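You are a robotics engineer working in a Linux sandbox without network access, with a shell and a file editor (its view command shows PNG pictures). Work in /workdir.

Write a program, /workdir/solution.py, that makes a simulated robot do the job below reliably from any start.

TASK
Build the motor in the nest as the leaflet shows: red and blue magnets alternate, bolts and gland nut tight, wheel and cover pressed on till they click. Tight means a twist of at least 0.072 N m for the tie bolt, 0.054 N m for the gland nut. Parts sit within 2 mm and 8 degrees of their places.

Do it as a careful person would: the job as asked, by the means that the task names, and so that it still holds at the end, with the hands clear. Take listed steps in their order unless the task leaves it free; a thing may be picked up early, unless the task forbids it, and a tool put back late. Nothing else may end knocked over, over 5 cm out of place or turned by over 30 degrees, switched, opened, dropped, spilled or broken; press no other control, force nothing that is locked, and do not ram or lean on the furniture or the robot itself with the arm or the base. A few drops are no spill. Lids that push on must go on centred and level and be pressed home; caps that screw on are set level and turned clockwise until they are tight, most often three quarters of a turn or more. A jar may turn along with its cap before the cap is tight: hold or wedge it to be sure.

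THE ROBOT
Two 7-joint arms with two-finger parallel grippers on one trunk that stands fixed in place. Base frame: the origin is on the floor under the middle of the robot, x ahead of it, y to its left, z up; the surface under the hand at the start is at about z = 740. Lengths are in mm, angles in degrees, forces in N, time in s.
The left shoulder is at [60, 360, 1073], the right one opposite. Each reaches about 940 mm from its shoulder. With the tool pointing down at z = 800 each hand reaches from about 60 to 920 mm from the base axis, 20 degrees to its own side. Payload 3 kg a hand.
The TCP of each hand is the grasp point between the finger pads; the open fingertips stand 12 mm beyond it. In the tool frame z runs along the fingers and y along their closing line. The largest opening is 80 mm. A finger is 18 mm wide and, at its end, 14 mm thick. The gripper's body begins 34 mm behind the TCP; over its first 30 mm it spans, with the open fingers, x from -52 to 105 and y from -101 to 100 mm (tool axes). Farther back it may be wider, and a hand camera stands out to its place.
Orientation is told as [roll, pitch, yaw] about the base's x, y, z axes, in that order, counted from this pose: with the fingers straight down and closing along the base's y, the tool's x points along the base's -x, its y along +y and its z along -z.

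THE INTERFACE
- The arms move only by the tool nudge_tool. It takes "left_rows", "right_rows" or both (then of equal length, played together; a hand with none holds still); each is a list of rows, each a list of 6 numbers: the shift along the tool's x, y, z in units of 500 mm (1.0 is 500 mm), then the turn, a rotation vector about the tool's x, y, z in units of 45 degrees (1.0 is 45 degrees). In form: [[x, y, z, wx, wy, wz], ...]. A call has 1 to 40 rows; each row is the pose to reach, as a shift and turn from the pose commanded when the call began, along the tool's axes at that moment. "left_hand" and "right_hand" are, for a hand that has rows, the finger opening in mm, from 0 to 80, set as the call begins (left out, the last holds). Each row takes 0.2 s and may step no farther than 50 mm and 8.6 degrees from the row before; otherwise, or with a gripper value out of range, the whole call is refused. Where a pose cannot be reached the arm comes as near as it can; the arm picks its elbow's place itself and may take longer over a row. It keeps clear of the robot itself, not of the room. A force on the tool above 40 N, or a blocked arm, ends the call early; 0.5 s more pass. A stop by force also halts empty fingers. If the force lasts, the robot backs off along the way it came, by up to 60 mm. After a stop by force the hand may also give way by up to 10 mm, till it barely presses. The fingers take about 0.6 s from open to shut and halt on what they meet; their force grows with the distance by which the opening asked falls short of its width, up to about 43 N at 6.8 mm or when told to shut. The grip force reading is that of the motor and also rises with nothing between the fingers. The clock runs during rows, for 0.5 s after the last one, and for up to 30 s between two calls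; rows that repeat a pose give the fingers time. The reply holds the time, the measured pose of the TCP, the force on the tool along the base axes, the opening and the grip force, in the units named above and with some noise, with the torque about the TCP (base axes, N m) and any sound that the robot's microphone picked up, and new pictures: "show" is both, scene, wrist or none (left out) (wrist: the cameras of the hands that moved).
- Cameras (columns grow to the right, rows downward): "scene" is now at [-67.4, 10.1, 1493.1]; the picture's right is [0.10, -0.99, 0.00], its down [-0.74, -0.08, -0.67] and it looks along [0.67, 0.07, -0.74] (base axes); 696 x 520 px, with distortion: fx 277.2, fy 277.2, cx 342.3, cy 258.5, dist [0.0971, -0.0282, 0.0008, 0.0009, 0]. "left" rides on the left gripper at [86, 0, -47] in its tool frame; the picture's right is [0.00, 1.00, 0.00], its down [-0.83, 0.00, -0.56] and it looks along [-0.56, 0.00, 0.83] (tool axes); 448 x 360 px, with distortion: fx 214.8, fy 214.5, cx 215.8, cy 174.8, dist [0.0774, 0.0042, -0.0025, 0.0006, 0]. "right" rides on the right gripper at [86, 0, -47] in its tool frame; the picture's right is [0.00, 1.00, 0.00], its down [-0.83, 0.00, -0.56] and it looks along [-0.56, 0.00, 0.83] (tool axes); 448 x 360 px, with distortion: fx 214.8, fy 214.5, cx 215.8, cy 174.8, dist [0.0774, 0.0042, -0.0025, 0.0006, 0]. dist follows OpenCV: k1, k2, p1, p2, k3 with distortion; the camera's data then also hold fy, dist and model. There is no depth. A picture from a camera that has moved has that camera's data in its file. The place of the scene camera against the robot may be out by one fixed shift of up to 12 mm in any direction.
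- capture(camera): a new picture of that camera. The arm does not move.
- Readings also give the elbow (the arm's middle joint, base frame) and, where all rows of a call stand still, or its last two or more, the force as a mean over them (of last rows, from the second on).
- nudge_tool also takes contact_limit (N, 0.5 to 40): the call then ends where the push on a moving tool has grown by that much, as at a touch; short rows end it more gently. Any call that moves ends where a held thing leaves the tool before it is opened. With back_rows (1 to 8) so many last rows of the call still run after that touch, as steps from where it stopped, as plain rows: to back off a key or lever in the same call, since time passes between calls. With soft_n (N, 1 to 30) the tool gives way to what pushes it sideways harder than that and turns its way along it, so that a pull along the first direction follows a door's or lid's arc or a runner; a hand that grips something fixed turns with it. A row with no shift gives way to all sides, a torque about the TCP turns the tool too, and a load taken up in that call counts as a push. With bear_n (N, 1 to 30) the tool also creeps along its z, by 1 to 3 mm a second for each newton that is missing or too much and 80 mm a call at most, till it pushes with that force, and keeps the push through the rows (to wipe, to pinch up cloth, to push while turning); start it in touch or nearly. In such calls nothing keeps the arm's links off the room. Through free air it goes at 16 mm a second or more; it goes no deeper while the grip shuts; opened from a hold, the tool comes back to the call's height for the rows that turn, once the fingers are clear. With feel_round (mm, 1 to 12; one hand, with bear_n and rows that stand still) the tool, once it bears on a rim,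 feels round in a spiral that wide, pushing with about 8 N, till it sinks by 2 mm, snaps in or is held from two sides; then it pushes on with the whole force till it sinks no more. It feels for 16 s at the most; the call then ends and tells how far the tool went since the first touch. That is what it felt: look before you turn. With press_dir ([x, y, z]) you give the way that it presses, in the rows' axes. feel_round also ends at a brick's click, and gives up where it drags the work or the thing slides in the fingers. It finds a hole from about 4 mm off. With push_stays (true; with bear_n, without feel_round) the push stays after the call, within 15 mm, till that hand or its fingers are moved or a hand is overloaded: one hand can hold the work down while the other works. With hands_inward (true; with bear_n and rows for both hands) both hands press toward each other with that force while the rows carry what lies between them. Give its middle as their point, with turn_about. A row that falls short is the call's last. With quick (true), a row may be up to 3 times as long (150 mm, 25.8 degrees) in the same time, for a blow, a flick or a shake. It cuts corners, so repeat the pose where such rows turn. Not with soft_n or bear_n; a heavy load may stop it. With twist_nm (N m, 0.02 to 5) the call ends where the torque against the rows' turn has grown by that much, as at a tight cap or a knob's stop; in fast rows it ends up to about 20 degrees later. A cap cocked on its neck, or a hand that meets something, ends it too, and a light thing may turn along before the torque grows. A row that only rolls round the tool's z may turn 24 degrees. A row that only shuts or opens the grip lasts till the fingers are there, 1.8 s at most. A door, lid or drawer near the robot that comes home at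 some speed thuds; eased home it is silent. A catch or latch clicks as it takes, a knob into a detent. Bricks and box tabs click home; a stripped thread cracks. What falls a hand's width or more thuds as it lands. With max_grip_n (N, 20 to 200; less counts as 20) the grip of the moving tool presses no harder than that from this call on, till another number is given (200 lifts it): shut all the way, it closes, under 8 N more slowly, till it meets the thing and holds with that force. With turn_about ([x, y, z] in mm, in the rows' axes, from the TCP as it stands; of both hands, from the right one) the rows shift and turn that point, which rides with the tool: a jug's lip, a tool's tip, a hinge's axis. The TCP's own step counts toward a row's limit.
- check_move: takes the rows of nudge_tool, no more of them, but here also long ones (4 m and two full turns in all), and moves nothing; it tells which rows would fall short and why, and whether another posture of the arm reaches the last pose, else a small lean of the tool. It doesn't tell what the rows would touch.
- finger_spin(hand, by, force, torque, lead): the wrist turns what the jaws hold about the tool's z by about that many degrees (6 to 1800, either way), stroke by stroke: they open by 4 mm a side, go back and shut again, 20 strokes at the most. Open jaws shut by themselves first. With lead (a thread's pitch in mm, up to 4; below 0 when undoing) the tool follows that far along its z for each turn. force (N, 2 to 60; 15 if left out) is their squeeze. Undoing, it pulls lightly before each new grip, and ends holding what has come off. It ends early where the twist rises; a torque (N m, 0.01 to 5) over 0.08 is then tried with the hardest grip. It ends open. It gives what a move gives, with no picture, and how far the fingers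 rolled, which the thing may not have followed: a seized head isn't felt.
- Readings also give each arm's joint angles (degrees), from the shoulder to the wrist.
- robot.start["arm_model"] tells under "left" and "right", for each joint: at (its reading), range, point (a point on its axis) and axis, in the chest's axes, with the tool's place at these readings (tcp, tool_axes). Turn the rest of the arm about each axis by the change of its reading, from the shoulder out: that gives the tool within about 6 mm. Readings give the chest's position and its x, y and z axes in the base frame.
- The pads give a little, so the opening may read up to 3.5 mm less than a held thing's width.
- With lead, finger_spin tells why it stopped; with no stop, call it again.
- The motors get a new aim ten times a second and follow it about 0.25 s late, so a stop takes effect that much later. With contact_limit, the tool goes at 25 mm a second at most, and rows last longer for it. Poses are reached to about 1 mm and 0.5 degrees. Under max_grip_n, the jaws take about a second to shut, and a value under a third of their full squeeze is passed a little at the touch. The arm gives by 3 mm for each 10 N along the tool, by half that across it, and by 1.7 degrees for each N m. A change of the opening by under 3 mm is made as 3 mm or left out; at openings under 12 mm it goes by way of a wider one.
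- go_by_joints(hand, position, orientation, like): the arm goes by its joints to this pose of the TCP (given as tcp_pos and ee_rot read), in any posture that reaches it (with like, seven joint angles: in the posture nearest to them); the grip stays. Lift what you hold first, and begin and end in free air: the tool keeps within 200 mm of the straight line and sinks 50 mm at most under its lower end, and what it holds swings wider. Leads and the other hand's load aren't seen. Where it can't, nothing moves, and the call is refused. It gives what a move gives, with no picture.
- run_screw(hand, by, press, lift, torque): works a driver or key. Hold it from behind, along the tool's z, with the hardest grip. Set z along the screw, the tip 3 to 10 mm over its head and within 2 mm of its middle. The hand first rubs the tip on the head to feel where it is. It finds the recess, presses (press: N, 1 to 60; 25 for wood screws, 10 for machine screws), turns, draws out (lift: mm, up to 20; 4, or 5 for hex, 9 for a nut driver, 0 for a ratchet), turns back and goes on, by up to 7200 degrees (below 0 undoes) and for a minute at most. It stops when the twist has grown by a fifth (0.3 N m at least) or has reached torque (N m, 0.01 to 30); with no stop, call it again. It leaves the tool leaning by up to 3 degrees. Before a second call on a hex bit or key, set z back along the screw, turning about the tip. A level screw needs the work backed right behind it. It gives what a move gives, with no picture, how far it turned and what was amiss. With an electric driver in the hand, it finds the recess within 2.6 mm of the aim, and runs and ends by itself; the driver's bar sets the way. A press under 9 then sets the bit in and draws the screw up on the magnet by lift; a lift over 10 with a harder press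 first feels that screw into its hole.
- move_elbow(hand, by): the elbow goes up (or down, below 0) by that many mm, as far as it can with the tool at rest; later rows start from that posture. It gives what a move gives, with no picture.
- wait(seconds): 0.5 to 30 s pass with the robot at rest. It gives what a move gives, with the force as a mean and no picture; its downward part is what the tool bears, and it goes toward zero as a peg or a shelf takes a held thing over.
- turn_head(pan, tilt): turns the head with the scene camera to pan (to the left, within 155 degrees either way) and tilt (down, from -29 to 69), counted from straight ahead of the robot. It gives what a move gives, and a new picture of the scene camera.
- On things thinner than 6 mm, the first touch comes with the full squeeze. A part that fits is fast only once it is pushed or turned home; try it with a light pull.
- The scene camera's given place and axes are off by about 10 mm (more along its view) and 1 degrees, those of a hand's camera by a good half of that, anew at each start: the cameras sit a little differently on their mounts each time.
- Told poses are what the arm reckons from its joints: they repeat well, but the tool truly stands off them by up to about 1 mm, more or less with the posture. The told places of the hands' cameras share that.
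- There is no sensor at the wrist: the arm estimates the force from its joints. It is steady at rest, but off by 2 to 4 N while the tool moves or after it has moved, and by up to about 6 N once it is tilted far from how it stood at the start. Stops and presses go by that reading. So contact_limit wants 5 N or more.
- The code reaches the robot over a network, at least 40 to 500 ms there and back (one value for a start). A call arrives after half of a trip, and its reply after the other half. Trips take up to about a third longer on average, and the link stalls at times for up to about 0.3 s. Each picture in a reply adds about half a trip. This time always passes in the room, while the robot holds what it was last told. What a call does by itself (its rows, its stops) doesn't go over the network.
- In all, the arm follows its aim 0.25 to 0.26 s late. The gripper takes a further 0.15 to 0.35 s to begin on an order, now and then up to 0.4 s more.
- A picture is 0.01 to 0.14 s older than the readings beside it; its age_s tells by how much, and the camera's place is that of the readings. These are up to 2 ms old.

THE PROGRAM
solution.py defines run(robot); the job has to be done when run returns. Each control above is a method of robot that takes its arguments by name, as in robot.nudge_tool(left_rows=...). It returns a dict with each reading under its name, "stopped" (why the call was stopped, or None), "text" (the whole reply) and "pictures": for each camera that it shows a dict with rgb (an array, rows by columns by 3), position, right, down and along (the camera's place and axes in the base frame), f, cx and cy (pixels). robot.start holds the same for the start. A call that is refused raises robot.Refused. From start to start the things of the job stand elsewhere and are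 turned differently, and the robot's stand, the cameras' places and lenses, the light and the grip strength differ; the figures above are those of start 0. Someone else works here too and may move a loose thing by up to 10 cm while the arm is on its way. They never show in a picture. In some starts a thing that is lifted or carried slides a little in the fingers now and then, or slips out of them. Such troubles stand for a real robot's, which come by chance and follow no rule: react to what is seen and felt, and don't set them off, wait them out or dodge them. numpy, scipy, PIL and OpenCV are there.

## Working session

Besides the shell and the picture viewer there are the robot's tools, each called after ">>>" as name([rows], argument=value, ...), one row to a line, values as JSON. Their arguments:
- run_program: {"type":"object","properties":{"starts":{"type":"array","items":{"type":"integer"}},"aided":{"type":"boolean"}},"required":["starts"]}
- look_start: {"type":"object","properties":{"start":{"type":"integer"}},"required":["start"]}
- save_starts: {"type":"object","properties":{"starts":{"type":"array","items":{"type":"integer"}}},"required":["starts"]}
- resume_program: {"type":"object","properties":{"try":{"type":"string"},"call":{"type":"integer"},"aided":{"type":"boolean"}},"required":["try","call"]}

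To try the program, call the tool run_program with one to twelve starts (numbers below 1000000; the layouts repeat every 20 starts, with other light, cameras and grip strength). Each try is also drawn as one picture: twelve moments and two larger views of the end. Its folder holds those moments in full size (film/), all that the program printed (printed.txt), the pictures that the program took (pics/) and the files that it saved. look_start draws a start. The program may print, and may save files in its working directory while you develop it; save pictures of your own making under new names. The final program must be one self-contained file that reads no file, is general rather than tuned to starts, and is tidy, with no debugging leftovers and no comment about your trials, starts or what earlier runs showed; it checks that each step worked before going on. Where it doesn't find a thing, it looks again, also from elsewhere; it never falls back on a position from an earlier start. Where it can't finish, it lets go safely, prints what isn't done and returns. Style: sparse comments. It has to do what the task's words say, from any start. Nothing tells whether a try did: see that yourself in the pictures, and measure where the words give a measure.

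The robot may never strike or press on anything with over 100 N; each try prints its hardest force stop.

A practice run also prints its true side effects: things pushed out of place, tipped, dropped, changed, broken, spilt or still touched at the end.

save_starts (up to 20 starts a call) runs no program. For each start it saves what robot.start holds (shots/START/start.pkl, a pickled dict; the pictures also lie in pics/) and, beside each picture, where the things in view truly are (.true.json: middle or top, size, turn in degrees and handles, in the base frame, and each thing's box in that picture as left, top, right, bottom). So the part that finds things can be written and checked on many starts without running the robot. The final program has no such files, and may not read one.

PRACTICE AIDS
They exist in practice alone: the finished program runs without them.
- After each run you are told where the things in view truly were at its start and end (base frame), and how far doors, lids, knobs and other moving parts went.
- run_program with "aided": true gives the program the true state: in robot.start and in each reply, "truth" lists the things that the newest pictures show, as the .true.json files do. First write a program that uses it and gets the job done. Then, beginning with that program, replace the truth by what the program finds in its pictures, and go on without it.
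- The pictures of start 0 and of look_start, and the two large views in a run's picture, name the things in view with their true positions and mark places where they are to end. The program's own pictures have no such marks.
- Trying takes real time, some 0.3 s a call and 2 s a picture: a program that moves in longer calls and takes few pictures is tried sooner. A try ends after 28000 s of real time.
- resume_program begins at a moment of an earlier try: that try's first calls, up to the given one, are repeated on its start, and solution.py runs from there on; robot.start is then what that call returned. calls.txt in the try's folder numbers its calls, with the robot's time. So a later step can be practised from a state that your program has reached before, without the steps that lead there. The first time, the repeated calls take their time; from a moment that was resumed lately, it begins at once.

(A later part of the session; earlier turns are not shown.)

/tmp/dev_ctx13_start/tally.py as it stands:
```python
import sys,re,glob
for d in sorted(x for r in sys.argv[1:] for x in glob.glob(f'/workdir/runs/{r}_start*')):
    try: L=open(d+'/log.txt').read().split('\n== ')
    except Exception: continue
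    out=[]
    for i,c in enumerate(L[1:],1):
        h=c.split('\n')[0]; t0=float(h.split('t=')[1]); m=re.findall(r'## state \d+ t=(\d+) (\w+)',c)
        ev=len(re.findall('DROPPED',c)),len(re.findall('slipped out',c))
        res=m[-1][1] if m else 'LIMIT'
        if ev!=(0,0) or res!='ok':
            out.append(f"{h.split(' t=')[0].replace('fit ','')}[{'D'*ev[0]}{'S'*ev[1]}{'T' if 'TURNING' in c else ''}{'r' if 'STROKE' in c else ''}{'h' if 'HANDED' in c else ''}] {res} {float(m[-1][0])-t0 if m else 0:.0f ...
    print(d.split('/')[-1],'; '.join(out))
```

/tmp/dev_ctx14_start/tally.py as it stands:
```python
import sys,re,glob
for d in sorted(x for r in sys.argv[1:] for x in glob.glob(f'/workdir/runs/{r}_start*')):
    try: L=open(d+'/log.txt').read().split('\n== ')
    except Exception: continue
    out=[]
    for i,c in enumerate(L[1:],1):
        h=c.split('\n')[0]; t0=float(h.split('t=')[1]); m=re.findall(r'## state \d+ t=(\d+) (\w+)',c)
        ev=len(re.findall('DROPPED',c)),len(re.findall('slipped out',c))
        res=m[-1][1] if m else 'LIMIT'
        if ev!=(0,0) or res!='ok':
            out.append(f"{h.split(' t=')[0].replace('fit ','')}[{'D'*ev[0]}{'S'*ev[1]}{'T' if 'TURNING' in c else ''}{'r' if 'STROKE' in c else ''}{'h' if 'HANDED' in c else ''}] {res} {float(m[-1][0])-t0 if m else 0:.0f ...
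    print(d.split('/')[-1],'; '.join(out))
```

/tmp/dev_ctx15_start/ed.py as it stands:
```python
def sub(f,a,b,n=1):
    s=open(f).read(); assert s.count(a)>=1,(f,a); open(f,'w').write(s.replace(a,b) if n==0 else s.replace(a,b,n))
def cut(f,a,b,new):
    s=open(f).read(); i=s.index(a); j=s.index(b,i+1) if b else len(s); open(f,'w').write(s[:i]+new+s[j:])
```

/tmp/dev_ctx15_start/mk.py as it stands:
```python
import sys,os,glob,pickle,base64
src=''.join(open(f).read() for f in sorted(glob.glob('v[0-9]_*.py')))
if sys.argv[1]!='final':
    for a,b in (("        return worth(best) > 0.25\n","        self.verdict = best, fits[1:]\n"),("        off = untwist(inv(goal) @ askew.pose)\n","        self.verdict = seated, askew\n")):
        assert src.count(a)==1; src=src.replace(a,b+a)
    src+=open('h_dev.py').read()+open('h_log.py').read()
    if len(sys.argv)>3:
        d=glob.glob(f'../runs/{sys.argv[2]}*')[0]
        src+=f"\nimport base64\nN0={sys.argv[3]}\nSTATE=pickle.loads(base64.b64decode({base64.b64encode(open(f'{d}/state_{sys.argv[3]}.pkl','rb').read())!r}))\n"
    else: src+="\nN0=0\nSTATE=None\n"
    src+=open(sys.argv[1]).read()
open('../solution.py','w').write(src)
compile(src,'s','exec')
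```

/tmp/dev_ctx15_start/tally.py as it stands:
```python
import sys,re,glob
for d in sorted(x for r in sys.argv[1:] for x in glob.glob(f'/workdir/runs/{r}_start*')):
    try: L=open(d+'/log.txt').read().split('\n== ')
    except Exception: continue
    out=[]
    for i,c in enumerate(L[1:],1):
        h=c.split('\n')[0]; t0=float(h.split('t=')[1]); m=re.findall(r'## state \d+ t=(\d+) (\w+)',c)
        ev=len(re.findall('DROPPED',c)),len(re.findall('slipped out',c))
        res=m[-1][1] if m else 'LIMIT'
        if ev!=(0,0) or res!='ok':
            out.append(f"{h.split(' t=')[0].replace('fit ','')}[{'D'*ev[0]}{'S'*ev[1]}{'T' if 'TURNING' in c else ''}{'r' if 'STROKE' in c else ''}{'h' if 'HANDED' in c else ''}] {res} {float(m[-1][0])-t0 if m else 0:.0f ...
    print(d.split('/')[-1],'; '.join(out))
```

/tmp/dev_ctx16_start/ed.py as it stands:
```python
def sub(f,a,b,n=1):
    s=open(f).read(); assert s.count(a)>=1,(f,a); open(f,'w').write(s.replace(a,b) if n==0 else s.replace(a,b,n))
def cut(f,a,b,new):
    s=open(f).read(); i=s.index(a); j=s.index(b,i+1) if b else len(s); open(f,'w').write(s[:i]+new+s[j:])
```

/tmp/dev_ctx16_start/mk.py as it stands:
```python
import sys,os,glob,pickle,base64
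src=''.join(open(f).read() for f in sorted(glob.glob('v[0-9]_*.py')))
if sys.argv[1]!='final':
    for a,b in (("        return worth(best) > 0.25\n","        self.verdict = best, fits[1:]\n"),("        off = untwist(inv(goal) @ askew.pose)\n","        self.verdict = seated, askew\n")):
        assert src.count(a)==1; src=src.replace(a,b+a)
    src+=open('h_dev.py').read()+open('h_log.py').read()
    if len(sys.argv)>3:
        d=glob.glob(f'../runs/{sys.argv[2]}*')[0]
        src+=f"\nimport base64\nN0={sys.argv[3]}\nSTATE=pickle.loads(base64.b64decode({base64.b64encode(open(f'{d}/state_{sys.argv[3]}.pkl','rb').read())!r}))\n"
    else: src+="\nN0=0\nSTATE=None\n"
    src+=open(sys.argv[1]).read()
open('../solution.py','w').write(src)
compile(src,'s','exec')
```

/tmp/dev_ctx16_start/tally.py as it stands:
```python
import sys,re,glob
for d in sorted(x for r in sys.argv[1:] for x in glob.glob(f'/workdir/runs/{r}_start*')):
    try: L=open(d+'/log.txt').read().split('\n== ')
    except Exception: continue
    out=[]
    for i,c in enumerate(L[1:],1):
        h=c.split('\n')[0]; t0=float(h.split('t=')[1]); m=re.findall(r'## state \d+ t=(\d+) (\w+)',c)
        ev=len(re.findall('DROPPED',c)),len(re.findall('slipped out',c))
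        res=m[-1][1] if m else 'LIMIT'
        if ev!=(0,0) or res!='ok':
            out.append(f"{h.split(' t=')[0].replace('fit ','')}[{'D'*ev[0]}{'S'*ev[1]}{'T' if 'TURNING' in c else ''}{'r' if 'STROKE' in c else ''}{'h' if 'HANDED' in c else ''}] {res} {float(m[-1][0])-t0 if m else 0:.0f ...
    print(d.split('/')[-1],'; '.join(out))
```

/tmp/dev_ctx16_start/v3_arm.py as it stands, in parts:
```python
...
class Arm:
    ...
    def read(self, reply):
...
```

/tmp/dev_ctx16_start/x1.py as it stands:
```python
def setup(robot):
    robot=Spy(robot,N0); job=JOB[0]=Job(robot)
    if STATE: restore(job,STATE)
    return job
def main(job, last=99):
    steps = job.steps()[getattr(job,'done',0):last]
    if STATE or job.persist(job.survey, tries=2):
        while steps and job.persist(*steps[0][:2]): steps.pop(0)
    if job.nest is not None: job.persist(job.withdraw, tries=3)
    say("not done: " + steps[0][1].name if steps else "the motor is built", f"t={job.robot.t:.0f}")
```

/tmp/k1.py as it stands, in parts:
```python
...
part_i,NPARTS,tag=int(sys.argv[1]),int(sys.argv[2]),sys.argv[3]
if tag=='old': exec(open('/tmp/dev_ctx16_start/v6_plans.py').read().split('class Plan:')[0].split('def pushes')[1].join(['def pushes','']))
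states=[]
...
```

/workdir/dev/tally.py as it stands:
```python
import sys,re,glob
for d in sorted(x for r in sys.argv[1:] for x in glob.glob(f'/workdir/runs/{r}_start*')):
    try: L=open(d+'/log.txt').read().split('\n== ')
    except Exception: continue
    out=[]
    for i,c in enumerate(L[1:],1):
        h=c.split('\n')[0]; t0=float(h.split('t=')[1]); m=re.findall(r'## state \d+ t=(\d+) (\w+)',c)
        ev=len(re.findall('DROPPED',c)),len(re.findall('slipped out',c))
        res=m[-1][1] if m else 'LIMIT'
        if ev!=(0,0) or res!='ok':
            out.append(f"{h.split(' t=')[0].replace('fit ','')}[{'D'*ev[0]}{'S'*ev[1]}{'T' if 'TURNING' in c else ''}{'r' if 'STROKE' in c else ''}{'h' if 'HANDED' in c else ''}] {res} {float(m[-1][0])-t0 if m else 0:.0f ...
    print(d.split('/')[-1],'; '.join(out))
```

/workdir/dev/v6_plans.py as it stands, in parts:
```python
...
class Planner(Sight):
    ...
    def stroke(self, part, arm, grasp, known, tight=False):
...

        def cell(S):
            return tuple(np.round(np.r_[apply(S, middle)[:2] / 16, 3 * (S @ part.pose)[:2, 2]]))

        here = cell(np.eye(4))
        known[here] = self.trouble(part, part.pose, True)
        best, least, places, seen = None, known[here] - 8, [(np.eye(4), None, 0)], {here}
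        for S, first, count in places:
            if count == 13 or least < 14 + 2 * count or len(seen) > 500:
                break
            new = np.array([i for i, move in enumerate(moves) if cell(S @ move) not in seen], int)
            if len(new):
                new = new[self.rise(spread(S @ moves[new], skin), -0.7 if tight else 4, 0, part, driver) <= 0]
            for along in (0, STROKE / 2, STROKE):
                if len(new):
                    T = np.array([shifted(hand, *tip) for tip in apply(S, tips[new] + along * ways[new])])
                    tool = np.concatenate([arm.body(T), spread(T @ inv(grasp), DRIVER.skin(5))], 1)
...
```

```bash
cd /workdir/dev; python3 - <<'E'
exec(open('ed.py').read())
sub('v6_plans.py','if count == 13 or least < 14 + 2 * count or len(seen) > 500:','if count == 18 or least < 14 + 2 * count or len(seen) > (400 if best else 1500):')
E
export OMP_NUM_THREADS=1; timeout 500 python3 /tmp/k1.py 0 2 new 70 > /tmp/k_new0.log 2>&1 & timeout 500 python3 /tmp/k1.py 1 2 new 70 > /tmp/k_new1.log 2>&1; wait; cat /tmp/k_new?.log | sort -n | cut -c1-150
```

```text
0 041_start380 (179.8,-260.0,2.0 y115.9 t88.0) -> (193.6,-535.3,2.0 y-145.2 t88.0) strokes 21 cost 22.8 OK 1227 30s
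1 041_start381 (-1.8,-246.1,2.0 y101.5 t88.0) -> (2.4,-265.5,2.0 y101.8 t88.0) strokes 1 cost 41.5 OK 157 3s
2 041_start383 (67.6,-19.1,2.0 y-80.8 t88.0) -> (67.6,-19.1,2.0 y-80.8 t88.0) strokes 0 cost inf STUCK 6 3s
3 041_start384 (191.8,-337.9,2.0 y-71.5 t88.0) -> (204.0,-332.5,2.0 y-60.0 t88.0) strokes 1 cost inf STUCK 229 5s
4 041_start386 (-20.2,-104.0,2.0 y-8.6 t88.0) -> (1.3,-105.7,2.0 y-11.0 t88.0) strokes 1 cost 31.2 OK 53 2s
5 041_start388 (171.0,-94.8,2.0 y84.4 t88.0) -> (149.8,159.8,2.0 y99.7 t88.0) strokes 15 cost 23.5 OK 863 27s
6 041_start389 (157.5,79.8,2.0 y132.9 t88.0) -> (163.0,51.2,2.0 y147.7 t88.0) strokes 4 cost 29.4 OK 124 6s
7 041_start393 (9.9,-239.0,2.0 y15.8 t88.0) -> (-10.1,-244.4,2.0 y15.5 t88.0) strokes 1 cost 33.8 OK 45 2s
8 041_start394 (62.5,-366.5,2.0 y140.8 t88.0) -> (53.1,-384.8,2.0 y163.3 t88.0) strokes 2 cost 28.8 OK 26 2s
9 041_start396 (55.6,-68.2,2.0 y9.6 t88.0) -> (96.8,-60.5,2.0 y6.5 t88.0) strokes 2 cost 25.4 OK 46 2s
10 041_start397 (58.0,-329.9,2.0 y101.7 t88.0) -> (35.2,-399.2,2.0 y152.2 t88.0) strokes 7 cost 29.2 OK 170 8s
11 041_start399 (178.2,-297.3,2.0 y78.2 t88.0) -> (142.2,-61.9,2.0 y126.7 t88.0) strokes 17 cost 30.5 OK 984 34s
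12 044_start412 (203.0,-76.3,2.0 y116.6 t88.0) -> (183.5,-62.8,2.0 y127.8 t88.0) strokes 2 cost 37.0 OK 138 5s
13 044_start413 (5.1,-323.7,2.0 y89.4 t88.0) -> (-22.1,-421.4,2.0 y124.8 t88.0) strokes 7 cost 25.4 OK 346 7s
14 044_start414 (88.5,-118.0,2.0 y-125.9 t88.0) -> (39.5,-125.3,2.0 y-145.4 t88.0) strokes 4 cost 21.9 OK 46 3s
15 044_start416 (160.7,-192.4,2.0 y89.5 t88.0) -> (145.6,1.3,2.0 y90.6 t88.0) strokes 12 cost 30.2 OK 721 20s
16 044_start417 (122.3,-174.1,2.0 y53.6 t88.0) -> (122.3,-174.1,2.0 y53.6 t88.0) strokes 0 cost inf STUCK 1 2s
17 044_start418 (36.4,-144.3,2.0 y-94.9 t88.0) -> (-29.8,-350.5,2.0 y-120.1 t88.0) strokes 14 cost 22.0 OK 449 12s
18 044_start419 (-55.0,-94.2,2.0 y6.1 t88.0) -> (-95.7,-99.5,2.0 y7.8 t88.0) strokes 2 cost 30.8 OK 37 3s
19 044_start420 (135.1,0.2,2.0 y51.3 t88.0) -> (161.7,106.0,2.0 y71.3 t88.0) strokes 13 cost 96.2 STUCK 175 9s
20 044_start421 (8.1,-156.2,2.0 y-110.1 t88.0) -> (-25.1,-347.2,2.0 y-122.2 t88.0) strokes 15 cost 25.4 OK 460 14s
21 041_start380 (134.8,5.1,2.0 y-118.1 t88.0) -> (146.2,54.5,2.0 y-132.4 t88.0) strokes 4 cost 32.1 OK 181 8s
22 041_start381 (-18.5,71.9,2.0 y-4.4 t88.0) -> (-18.5,71.9,2.0 y-4.4 t88.0) strokes 0 cost inf STUCK 2 4s
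23 041_start383 (-123.5,-14.7,2.0 y-52.8 t88.0) -> (-135.2,-45.3,2.0 y-72.9 t88.0) strokes 3 cost 29.6 OK 174 3s
24 041_start384 (145.1,-187.0,2.0 y95.4 t88.0) -> (145.1,-187.0,2.0 y95.4 t88.0) strokes 0 cost inf STUCK 123 7s
25 041_start386 (136.7,74.8,2.0 y-75.6 t88.0) -> (121.4,172.7,2.0 y-69.1 t88.0) strokes 6 cost 31.2 OK 163 8s
26 041_start388 (87.9,-110.4,2.0 y-160.4 t88.0) -> (83.8,-86.0,2.0 y179.1 t88.0) strokes 2 cost 54.1 OK 3 1s
27 041_start389 (169.1,-201.4,2.0 y105.9 t88.0) -> (142.7,-104.0,2.0 y110.7 t88.0) strokes 5 cost 40.2 OK 242 7s
28 041_start393 (-29.4,-79.3,2.0 y-12.3 t88.0) -> (-14.0,-96.0,2.0 y-20.5 t88.0) strokes 2 cost 29.8 OK 79 3s
29 041_start394 (67.3,-80.3,2.0 y-173.1 t88.0) -> (42.8,-125.4,2.0 y-145.0 t88.0) strokes 5 cost 22.0 OK 44 4s
30 041_start396 (34.3,-139.6,2.0 y56.0 t88.0) -> (98.9,-42.5,2.0 y51.6 t88.0) strokes 6 cost 31.8 OK 335 12s
31 041_start397 (80.1,-55.4,2.0 y-7.7 t88.0) -> (98.9,-59.5,2.0 y-5.0 t88.0) strokes 1 cost 33.6 OK 37 2s
32 041_start399 (182.2,-75.2,2.0 y147.0 t88.0) -> (164.3,-63.8,2.0 y146.7 t88.0) strokes 1 cost 38.3 OK 136 4s
33 044_start412 (120.7,-41.3,2.0 y95.9 t88.0) -> (132.0,-41.4,2.0 y84.4 t88.0) strokes 1 cost 50.4 OK 112 4s
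34 044_start413 (55.6,-263.3,2.0 y87.4 t88.0) -> (26.2,-230.1,2.0 y119.7 t88.0) strokes 5 cost 37.8 OK 104 5s
35 044_start414 (161.7,-158.6,2.0 y-60.6 t88.0) -> (161.7,-158.6,2.0 y-60.6 t88.0) strokes 0 cost 61.0 OK 370 7s
36 044_start416 (84.3,-124.3,2.0 y88.6 t88.0) -> (85.5,14.5,2.0 y89.7 t88.0) strokes 7 cost 33.0 OK 383 17s
37 044_start417 (175.6,-221.2,2.0 y-108.2 t88.0) -> (189.8,-426.6,2.0 y-88.2 t88.0) strokes 12 cost 34.0 OK 907 22s
38 044_start418 (168.0,80.2,2.0 y-118.7 t88.0) -> (158.9,62.7,2.0 y-119.5 t88.0) strokes 1 cost 30.3 OK 142 4s
39 044_start419 (-9.9,-184.8,2.0 y-75.1 t88.0) -> (-17.0,-164.9,2.0 y-72.3 t88.0) strokes 1 cost 44.3 OK 165 4s
40 044_start420 (129.9,101.4,2.0 y58.6 t88.0) -> (140.6,120.4,2.0 y57.4 t88.0) strokes 1 cost 96.7 STUCK 55 2s
41 044_start421 (85.1,-248.5,2.0 y122.0 t88.0) -> (38.9,-212.9,2.0 y146.4 t88.0) strokes 7 cost 22.9 OK 74 8s
42 041_start380 (99.9,-12.7,2.0 y-114.1 t88.0) -> (43.3,-99.0,2.0 y-132.6 t88.0) strokes 9 cost 36.6 OK 149 8s
43 041_start381 (-9.1,-343.6,2.0 y80.9 t88.0) -> (-39.6,-425.1,2.0 y101.7 t88.0) strokes 6 cost 26.0 OK 237 6s
44 041_start383 (117.7,28.0,2.0 y-51.4 t88.0) -> (114.8,52.0,2.0 y-42.9 t88.0) strokes 2 cost 50.9 OK 165 5s
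45 041_start384 (25.0,-123.7,2.0 y-85.1 t88.0) -> (-7.1,-331.6,2.0 y-132.1 t88.0) strokes 15 cost 25.6 OK 597 21s
46 041_start386 (84.9,-116.7,2.0 y-163.7 t88.0) -> (84.9,-116.7,2.0 y-163.7 t88.0) strokes 0 cost 76.3 OK 3 2s
47 041_start388 (47.5,-86.9,2.0 y167.5 t88.0) -> (49.6,-127.2,2.0 y-158.7 t88.0) strokes 4 cost 29.0 OK 73 5s
48 041_start389 (135.6,-45.6,2.0 y-49.3 t88.0) -> (93.0,2.7,2.0 y-48.0 t88.0) strokes 3 cost 33.5 OK 219 6s
49 041_start393 (127.2,40.1,2.0 y141.1 t88.0) -> (127.2,40.1,2.0 y141.1 t88.0) strokes 0 cost inf STUCK 4 3s
50 041_start394 (-4.7,-112.3,2.0 y40.1 t88.0) -> (-17.4,-130.4,2.0 y31.1 t88.0) strokes 2 cost 38.2 OK 61 3s
51 041_start396 (20.8,-193.4,2.0 y91.8 t88.0) -> (0.2,-303.5,2.0 y109.1 t88.0) strokes 13 cost 29.5 OK 326 11s
52 041_start397 (71.9,-105.3,2.0 y87.8 t88.0) -> (75.2,-4.4,2.0 y90.1 t88.0) strokes 5 cost inf STUCK 202 14s
53 041_start399 (84.4,-209.3,2.0 y119.2 t88.0) -> (44.9,-216.7,2.0 y151.4 t88.0) strokes 4 cost 22.4 OK 80 3s
54 044_start412 (216.0,-156.5,2.0 y163.9 t88.0) -> (216.0,-156.5,2.0 y163.9 t88.0) strokes 0 cost inf STUCK 6 2s
55 044_start413 (160.8,-191.9,2.0 y-88.8 t88.0) -> (172.8,-466.5,2.0 y-88.6 t88.0) strokes 13 cost 31.8 OK 629 25s
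56 044_start414 (119.4,-61.2,2.0 y-164.1 t88.0) -> (33.9,-113.2,2.0 y-140.7 t88.0) strokes 7 cost 25.0 OK 95 10s
57 044_start416 (59.0,-219.2,2.0 y-148.0 t88.0) -> (50.4,-198.4,2.0 y-168.4 t88.0) strokes 2 cost 24.4 OK 43 1s
58 044_start417 (6.8,-205.3,2.0 y93.9 t88.0) -> (-14.5,-418.0,2.0 y121.5 t88.0) strokes 13 cost 25.6 OK 481 13s
59 044_start418 (40.2,-222.6,2.0 y57.7 t88.0) -> (-63.4,-406.0,2.0 y69.1 t88.0) strokes 13 cost 29.1 OK 598 18s
60 044_start419 (136.2,-186.1,2.0 y24.5 t88.0) -> (140.0,-196.6,2.0 y15.1 t88.0) strokes 1 cost 45.7 OK 104 3s
61 044_start420 (-52.2,-274.5,2.0 y-18.8 t88.0) -> (-72.5,-266.6,2.0 y-20.2 t88.0) strokes 1 cost 32.6 OK 26 2s
62 044_start421 (-18.3,-217.9,2.0 y-78.9 t88.0) -> (-19.2,-136.5,2.0 y-65.9 t88.0) strokes 6 cost 41.7 OK 245 8s
63 041_start380 (30.6,-336.0,2.0 y116.0 t88.0) -> (5.2,-305.3,2.0 y129.8 t88.0) strokes 3 cost 22.8 OK 30 2s
64 041_start381 (-2.0,-260.2,2.0 y86.5 t88.0) -> (-21.4,-411.1,2.0 y113.7 t88.0) strokes 9 cost 29.8 OK 419 8s
65 041_start383 (-6.2,-200.6,2.0 y51.9 t88.0) -> (-22.4,-249.5,2.0 y28.6 t88.0) strokes 4 cost 33.8 OK 183 6s
66 041_start384 (-42.1,-256.9,2.0 y37.0 t88.0) -> (-35.4,-267.2,2.0 y27.5 t88.0) strokes 1 cost 36.8 OK 118 2s
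67 041_start386 (111.8,-226.6,2.0 y-11.4 t88.0) -> (12.5,-203.6,2.0 y-19.0 t88.0) strokes 8 cost 34.2 OK 459 16s
68 041_start388 (206.9,35.9,2.0 y-117.5 t88.0) -> (176.2,69.6,2.0 y-159.7 t88.0) strokes 4 cost 38.4 OK 416 11s
69 041_start389 (183.5,-221.0,2.0 y-58.5 t88.0) -> (147.0,-154.4,2.0 y-2.1 t88.0) strokes 24 cost inf STUCK 1157 44s
```

```bash
cd /workdir/runs; grep -n "slip" /workdir/dev/v3_arm.py; for f in 0[2-4]*/log.txt 0[2-4]*/printed.txt; do grep -H -i "slipped" $f; done 2>/dev/null | sed 's/[0-9]\+$//' | awk -F: '{print $2}' | sed 's/ [0-9] / /' | sort | uniq -c | sort -rn | head -30; ls | sed 's/_start.*//' | uniq -c | tail -22 | tr '\n' ' '; sed -n 165,279p /workdir/dev/v3_arm.py
```

```text
237:            raise Trouble(f"the {part.name} slipped out of the {self.side} hand")
      6 the washer slipped out of the left hand
      6 the magnet slipped out of the right hand
      6 the flange slipped out of the left hand
      4 the stator slipped out of the left hand
      4 the magnet slipped out of the left hand
      4 the bolt slipped out of the right hand
      3 the shield slipped out of the left hand
      3 the rotor slipped out of the left hand
      3 the cover slipped out of the right hand
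      3 the balance ring slipped out of the left hand
      2 the wheel slipped out of the right hand
      2 the rear bearing slipped out of the left hand
      2 the hall board slipped out of the left hand
      2 the front bearing slipped out of the left hand
      2 the bolt slipped out of the left hand
      1 the wheel slipped out of the left hand
      1 the stator slipped out of the right hand
      1 the rotor slipped out of the right hand
      1 the cover slipped out of the left hand
      1 022       1 023      10 024       9 025       4 026      10 027      12 028      12 029       1 030       1 031       6 032      12 033       1 034       1 035      12 036       8 037       8 038      12 039       2 040      12 041       1 042      10 044     def drawn_in(self, T, spare=4.0, least=0.0):
        """The pose, moved level toward the shoulder as far as the reach demands, or out to the least stretch."""
        back = unit(np.r_[self.shoulder[:2] - T[:2, 3], 0])
        for _ in range(3):
            stretch = self.stretch(T)
            T = shifted(T, *back * (stretch - np.clip(stretch, least, STRETCH - spare)))
        return T

    def leaned(self, T, pivot, spare=6.0):
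        """The pose, leaned about the pivot toward the shoulder as far as the reach demands."""
        axis = unit(np.cross(UP, self.shoulder - pivot))
        for angle in np.arange(0, 45, 0.5):
            P = about(pivot, axis * angle) @ T
            if self.stretch(P) < STRETCH - spare:
                break
        return P

    def between(self, A, B, step=40.0, turn=7.5):
        """Poses from A to B, turning the way that the wrist allows."""
        spin = self.sign * (self.swing(B) - self.swing(A)) + self.bearing(B) - self.bearing(A)
        lean_a, lean_b = (untwist(pose(yaw=-heading(T)) @ T @ DOWN)[3:] for T in (A, B))
        if abs(wrap(spin)) < 12:
            spin = wrap(spin)
        angle = abs(spin) * (1 + np.radians(max(lean(A), lean(B))) / 3) + np.linalg.norm(lean_b - lean_a)
        n = int(max(1, np.ceil(np.linalg.norm(B[:3, 3] - A[:3, 3]) / step), np.ceil(angle / turn)))
        return [pose(*A[:3, 3] + s * (B[:3, 3] - A[:3, 3]), heading(A) + s * spin)
                @ twist(np.r_[0, 0, 0, lean_a + s * (lean_b - lean_a)]) @ DOWN for s in np.arange(1, n + 1) / n]

    def call(self, name, **arguments):
        """A control that leaves the arm where it has come to."""
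        try:
            reply = self.read(getattr(self.robot, name)(hand=self.side, **arguments))
        except self.robot.Refused:
            self.read(self.robot.wait(seconds=0.5))
            raise
        finally:
            self.aim = self.told.copy()
        self.check_hold()
        return reply

    def play(self, poses, gap=None, rest=0, show=False, **options):
        """Runs through the poses; returns the reason if the arm was stopped on the way."""
        poses = [shifted(T, *self.bias) for T in poses]
        poses += [poses[-1]] * rest
        if gap is not None:
            self.opening = options[self.side + "_hand"] = float(np.clip(gap, 0, 80))
        stopped = None
        while poses and not stopped:
            steps = [untwist(inv(self.aim) @ T) for T in poses[:40]]
            n = next((i for i, s in enumerate(steps) if np.linalg.norm(s[3:]) > 120), len(steps))
            if show and n == len(poses):
                options["show"] = "wrist"
            options[self.side + "_rows"] = [[float(v) for v in np.r_[s[:3] / 500, s[3:] / 45]] for s in steps[:n]]
            stopped = self.read(self.robot.nudge_tool(**options))["stopped"]
            options.pop(self.side + "_hand", None)
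            self.aim, poses = poses[n - 1], poses[n:]
            miss = untwist(inv(self.aim) @ self.told)
            if not stopped and (np.linalg.norm(miss[:3]) > 16 or np.linalg.norm(miss[3:]) > 8) and "bear_n" not in options:
                stopped, self.cramped = "fell short", True
        if stopped or "bear_n" in options:
            self.aim = self.told.copy()
        elif rest >= 2 and np.linalg.norm(self.force) < 5 and "contact_limit" not in options:
            self.aim = self.aim @ twist(miss * (0.8, 0.8, 0.8, 0.5, 0.5, 0.5))
        self.check_hold()
        if "blocked" in (stopped or ""):
            self.lift_elbow()
        return stopped

    def check_hold(self):
        if self.part and (self.gap < max(1.0, 0.3 * self.hold.width) or "left the tool" in (self.reply["stopped"] or "")):
            part, self.part = self.part, None
            part.pose, part.lost = self.load, True
            raise Trouble(f"the {part.name} slipped out of the {self.side} hand")

    def move(self, T, step=40.0, **options):
        return self.play(self.between(self.target, T, step), **options)

    def swing_to(self, T):
        """Goes to T by the joints, which also puts the elbow up again."""
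        goal = shifted(T, *self.bias)
        angles = Rotation.from_matrix((goal @ DOWN)[:3, :3]).as_euler("xyz", degrees=True)
        like, self.cramped = self.posture(T), False
        return self.call("go_by_joints", position=goal[:3, 3].tolist(), orientation=angles.tolist(),
                         **({} if like is None else {"like": like.tolist()}))["stopped"]

    def lift_elbow(self):
        """Brings the elbow up again where it has drifted to a side."""
        pivots = self.chain(self.joints)[1]
        axis, out = unit(pivots[5] - pivots[0]), pivots[3] - pivots[0]
        out -= axis * (out @ axis)
        droop, aim = np.linalg.norm(out) * np.hypot(*axis[:2]) - out[2], self.aim
        if droop > (40 if self.part else 12):
            self.call("move_elbow", by=float(droop))
            self.aim = aim

    def grip(self, gap, rest=3, **options):
        return self.play([self.target], gap=gap, rest=rest, **options)

    def bear(self, force, rest, **options):
        """Pushes straight down with that force, then eases off. What is over 30 N is added only if no click has come."""
        way, clicks = {"press_dir": (-self.aim[2, :3]).tolist()} if lean(self.aim) > 2 else {}, self.clicks
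        self.play([self.target], rest=rest, bear_n=min(force, 30), **way, **options)
        if force > 30 and self.clicks == clicks:
            self.play([shifted(self.target, z=(30 - force) / 3)], rest=2)
        self.play([self.target], rest=4, bear_n=3, **way)

    def view(self):
        """The picture that came with the last reply, or a new one."""
        if self.side not in (self.reply.get("pictures") or {}):
            self.play([self.target], rest=2, show=True)
        view = View(self.reply["pictures"][self.side], self.fix, self.shift)
        view.tool = view.told @ inv(self.mount)
        view.blockers = [(fingers(round(self.gap), 1.0), view.tool)]
        self.bias += 0.7 * (self.told[:3, 3] - view.tool[:3, 3] - self.bias)
        return view
```

```bash
cd /workdir/runs; for s in 412 420; do grep -n -B8 -A6 "force" 044_start$s/log.txt | grep -v "lowered" | grep -B8 -A6 -E "\] .*force" | cut -c1-190; echo ----; done; cd ../dev; python3 tally.py 044 2>/dev/null | cut -c1-420
```

```text
329-   [553 run_screw] heard: click | turned: 0.0 | stopped: the twist has grown
330-## state 553 t=1891 ok
331-== tighten bolt 3 t=1891
332-   in hand v554 0.75 0 [ 0.09 -0.06  0.08  0.1   0.18 -0.04] load (-23.0,-23.4,135.7 y30.2 t0.1) 
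333-   [556 run_screw] heard: click | turned: 0.0 | stopped: the twist has grown
334-## state 556 t=1919 ok
335-== tighten bolt 4 t=1919
336-   in hand v557 0.76 0 [ 0.07 -0.04  0.02  0.05  0.11 -0.04] load (25.4,-23.0,136.1 y29.8 t0.2) 
337:   [559 run_screw] stopped: the force on the tool passed its limit at 40 N (the readings are from after the stop) | turned: 0.0
338-   in hand v560 0.76 0.76 [ 0.04 -0.05 -0.08  0.06  0.22 -0.07] load (22.8,-22.2,135.8 y30.3 t0.2) 
339-   [562 run_screw] heard: click, click | turned: 0.0 | stopped: the twist has grown
340-## state 562 t=1970 ok
341-== put_away driver t=1970
342-   in hand v563 0.76 0 [ 0.04 -0.    0.05  0.03  0.07 -0.01] load (100.0,-306.6,79.9 y0.2 t0.1) TRUE[100, -306, 234] z167..301 y-90 t0
344-   sunk [-0.1 -0.2  0.3]
----
153-   confirm v225 True 0.64 [ 0.87  0.05 -0.05  0.09 -0.12  0.01] (80.3,385.0,17.0 y0.0 t0.1) TRUE[80, 386, 18] z17..19 y-90 t0
154-   gripped left (0.2,0.1,7.7 y15.0 t180.0) lean 0 cost 2 gap 21.8 j [  6.  49. -23.  97.  28.  39. -17.]
155-DROPPED washer row 6 of 22 at (52.1,247.4,43.9 y-12.1 t0.1)
156-   recognise v237 352 0.56 (48.6,281.3,4.2 y-179.8 t20.1) TRUE[48, 282, 5] z-1..11 y-72 t21
157-   FOUND washer (48.6,281.3,4.2 y-179.8 t20.1) TRUE[48, 282, 5] z-1..11 y-72 t21
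158-   confirm v240 True 0.79 [ 0.11 -0.11  0.02 -0.02 -0.05 -0.17] (48.7,281.2,4.1 y2.8 t20.2) TRUE[48, 282, 5] z-1..11 y-72 t21
159-   confirm v241 True 0.59 [ 0.2  -0.52  0.16 -0.04 -0.15 -0.41] (47.9,281.7,4.3 y2.4 t20.3) TRUE[48, 282, 5] z-1..11 y-72 t21
160-   confirm v241 True 0.66 [-0.    0.04 -0.05  0.07 -0.18  0.57] (48.7,281.3,4.1 y3.3 t20.4) TRUE[48, 282, 5] z-1..11 y-72 t21
161:   [243 ] row 3 (left): the force on the tool passed its limit at 40 N (the readings are from after the stop)
162-   gripped left (-0.2,-0.0,10.2 y0.0 t165.0) lean 6 cost 12 gap 21.8 j [ 12.  42. -16. 114.  29.  22. -23.]
163-   in hand v245 0.7 0 [ 0.02 -0.13 -0.45  0.24 -1.01  0.03] load (0.3,-0.1,136.1 y-19.6 t0.1) TRUE[1, 1, 137] z136..139 y-93 t2
165-   sunk [-0.3 -0.6  3.9]
166-   pressed 0.7
167-   inspect v256 True 0.77 [ 0.11 -0.14  0.13 -0.14 -0.22  0.  ] | rival 0.74 (1.0,0.4,104.9 y-19.5 t7.1) TRUE[1, 0, 106] z105..107 y-93 t0 | base (0.7,-0.2,12.0 y13.5 t0.1)
168-## state 256 t=865 ok
----
044_start412 front bearing[D] ok 78s; magnet 2[D] ok 160s; magnet 4[Drh] ok 174s; balance ring[Dr] ok 101s; shield[DS] ok 200s; bolt 1[Drh] ok 491s; hall board[D] ok 102s; screw_on gland nut[D] ok 161s
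044_start413 front bearing[S] ok 77s; magnet 2[DSrh] ok 439s; magnet 3[D] ok 105s; stator[Sh] ok 366s; click_on wheel[D] ok 180s
044_start414 rotor[Dh] ok 138s; washer[Dh] ok 145s; bolt 3[Drh] ok 195s; screw_on gland nut[D] ok 183s
044_start415 flange[Dr] FAILED 290s
044_start416 magnet 2[D] ok 86s; magnet 4[Srh] ok 155s; balance ring[D] ok 117s; bolt 1[Drh] ok 300s
044_start417 rotor[Sh] ok 309s; magnet 1[D] ok 120s; washer[D] ok 112s; shield[D] ok 98s; hall board[Dr] ok 134s; click_on wheel[DS] ok 157s; screw_on gland nut[D] ok 166s
044_start418 magnet 4[D] ok 114s; balance ring[D] ok 96s; shield[S] ok 140s; bolt 3[Drh] ok 274s; bolt 4[Drh] ok 259s; click_on wheel[D] ok 90s; click_on cover[D] ok 98s
044_start419 
044_start420 balance ring[Dh] ok 160s; washer[D] ok 105s; bolt 1[Dr] LIMIT 0s; withdraw [] LIMIT 0s; hall board[D] ok 102s; click_on wheel[S] ok 144s; screw_on gland nut[D] ok 171s
044_start421 balance ring[Dh] ok 153s; washer[D] ok 95s; bolt 2[Dr] LIMIT 0s; withdraw [] LIMIT 0s; bolt 4[Drh] ok 472s; click_on cover[Dh] ok 157s
```

```bash
cd /workdir/dev; sed -i 's/^ODDS=.*/ODDS=dict(flange=.5,bearing=.25,rotor=.3,magnet=.15,ring=.15,stator=.5,washer=.3,shield=.4,bolt=.3,driver=0,board=.15,wheel=.15,cover=.25,nut=.15)/' x7.py; cat x1.py x7.py > x.py; python3 mk.py x.py; python3 -c "import ast;ast.parse(open('/workdir/solution.py').read())"
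```

```text
(no output)
```

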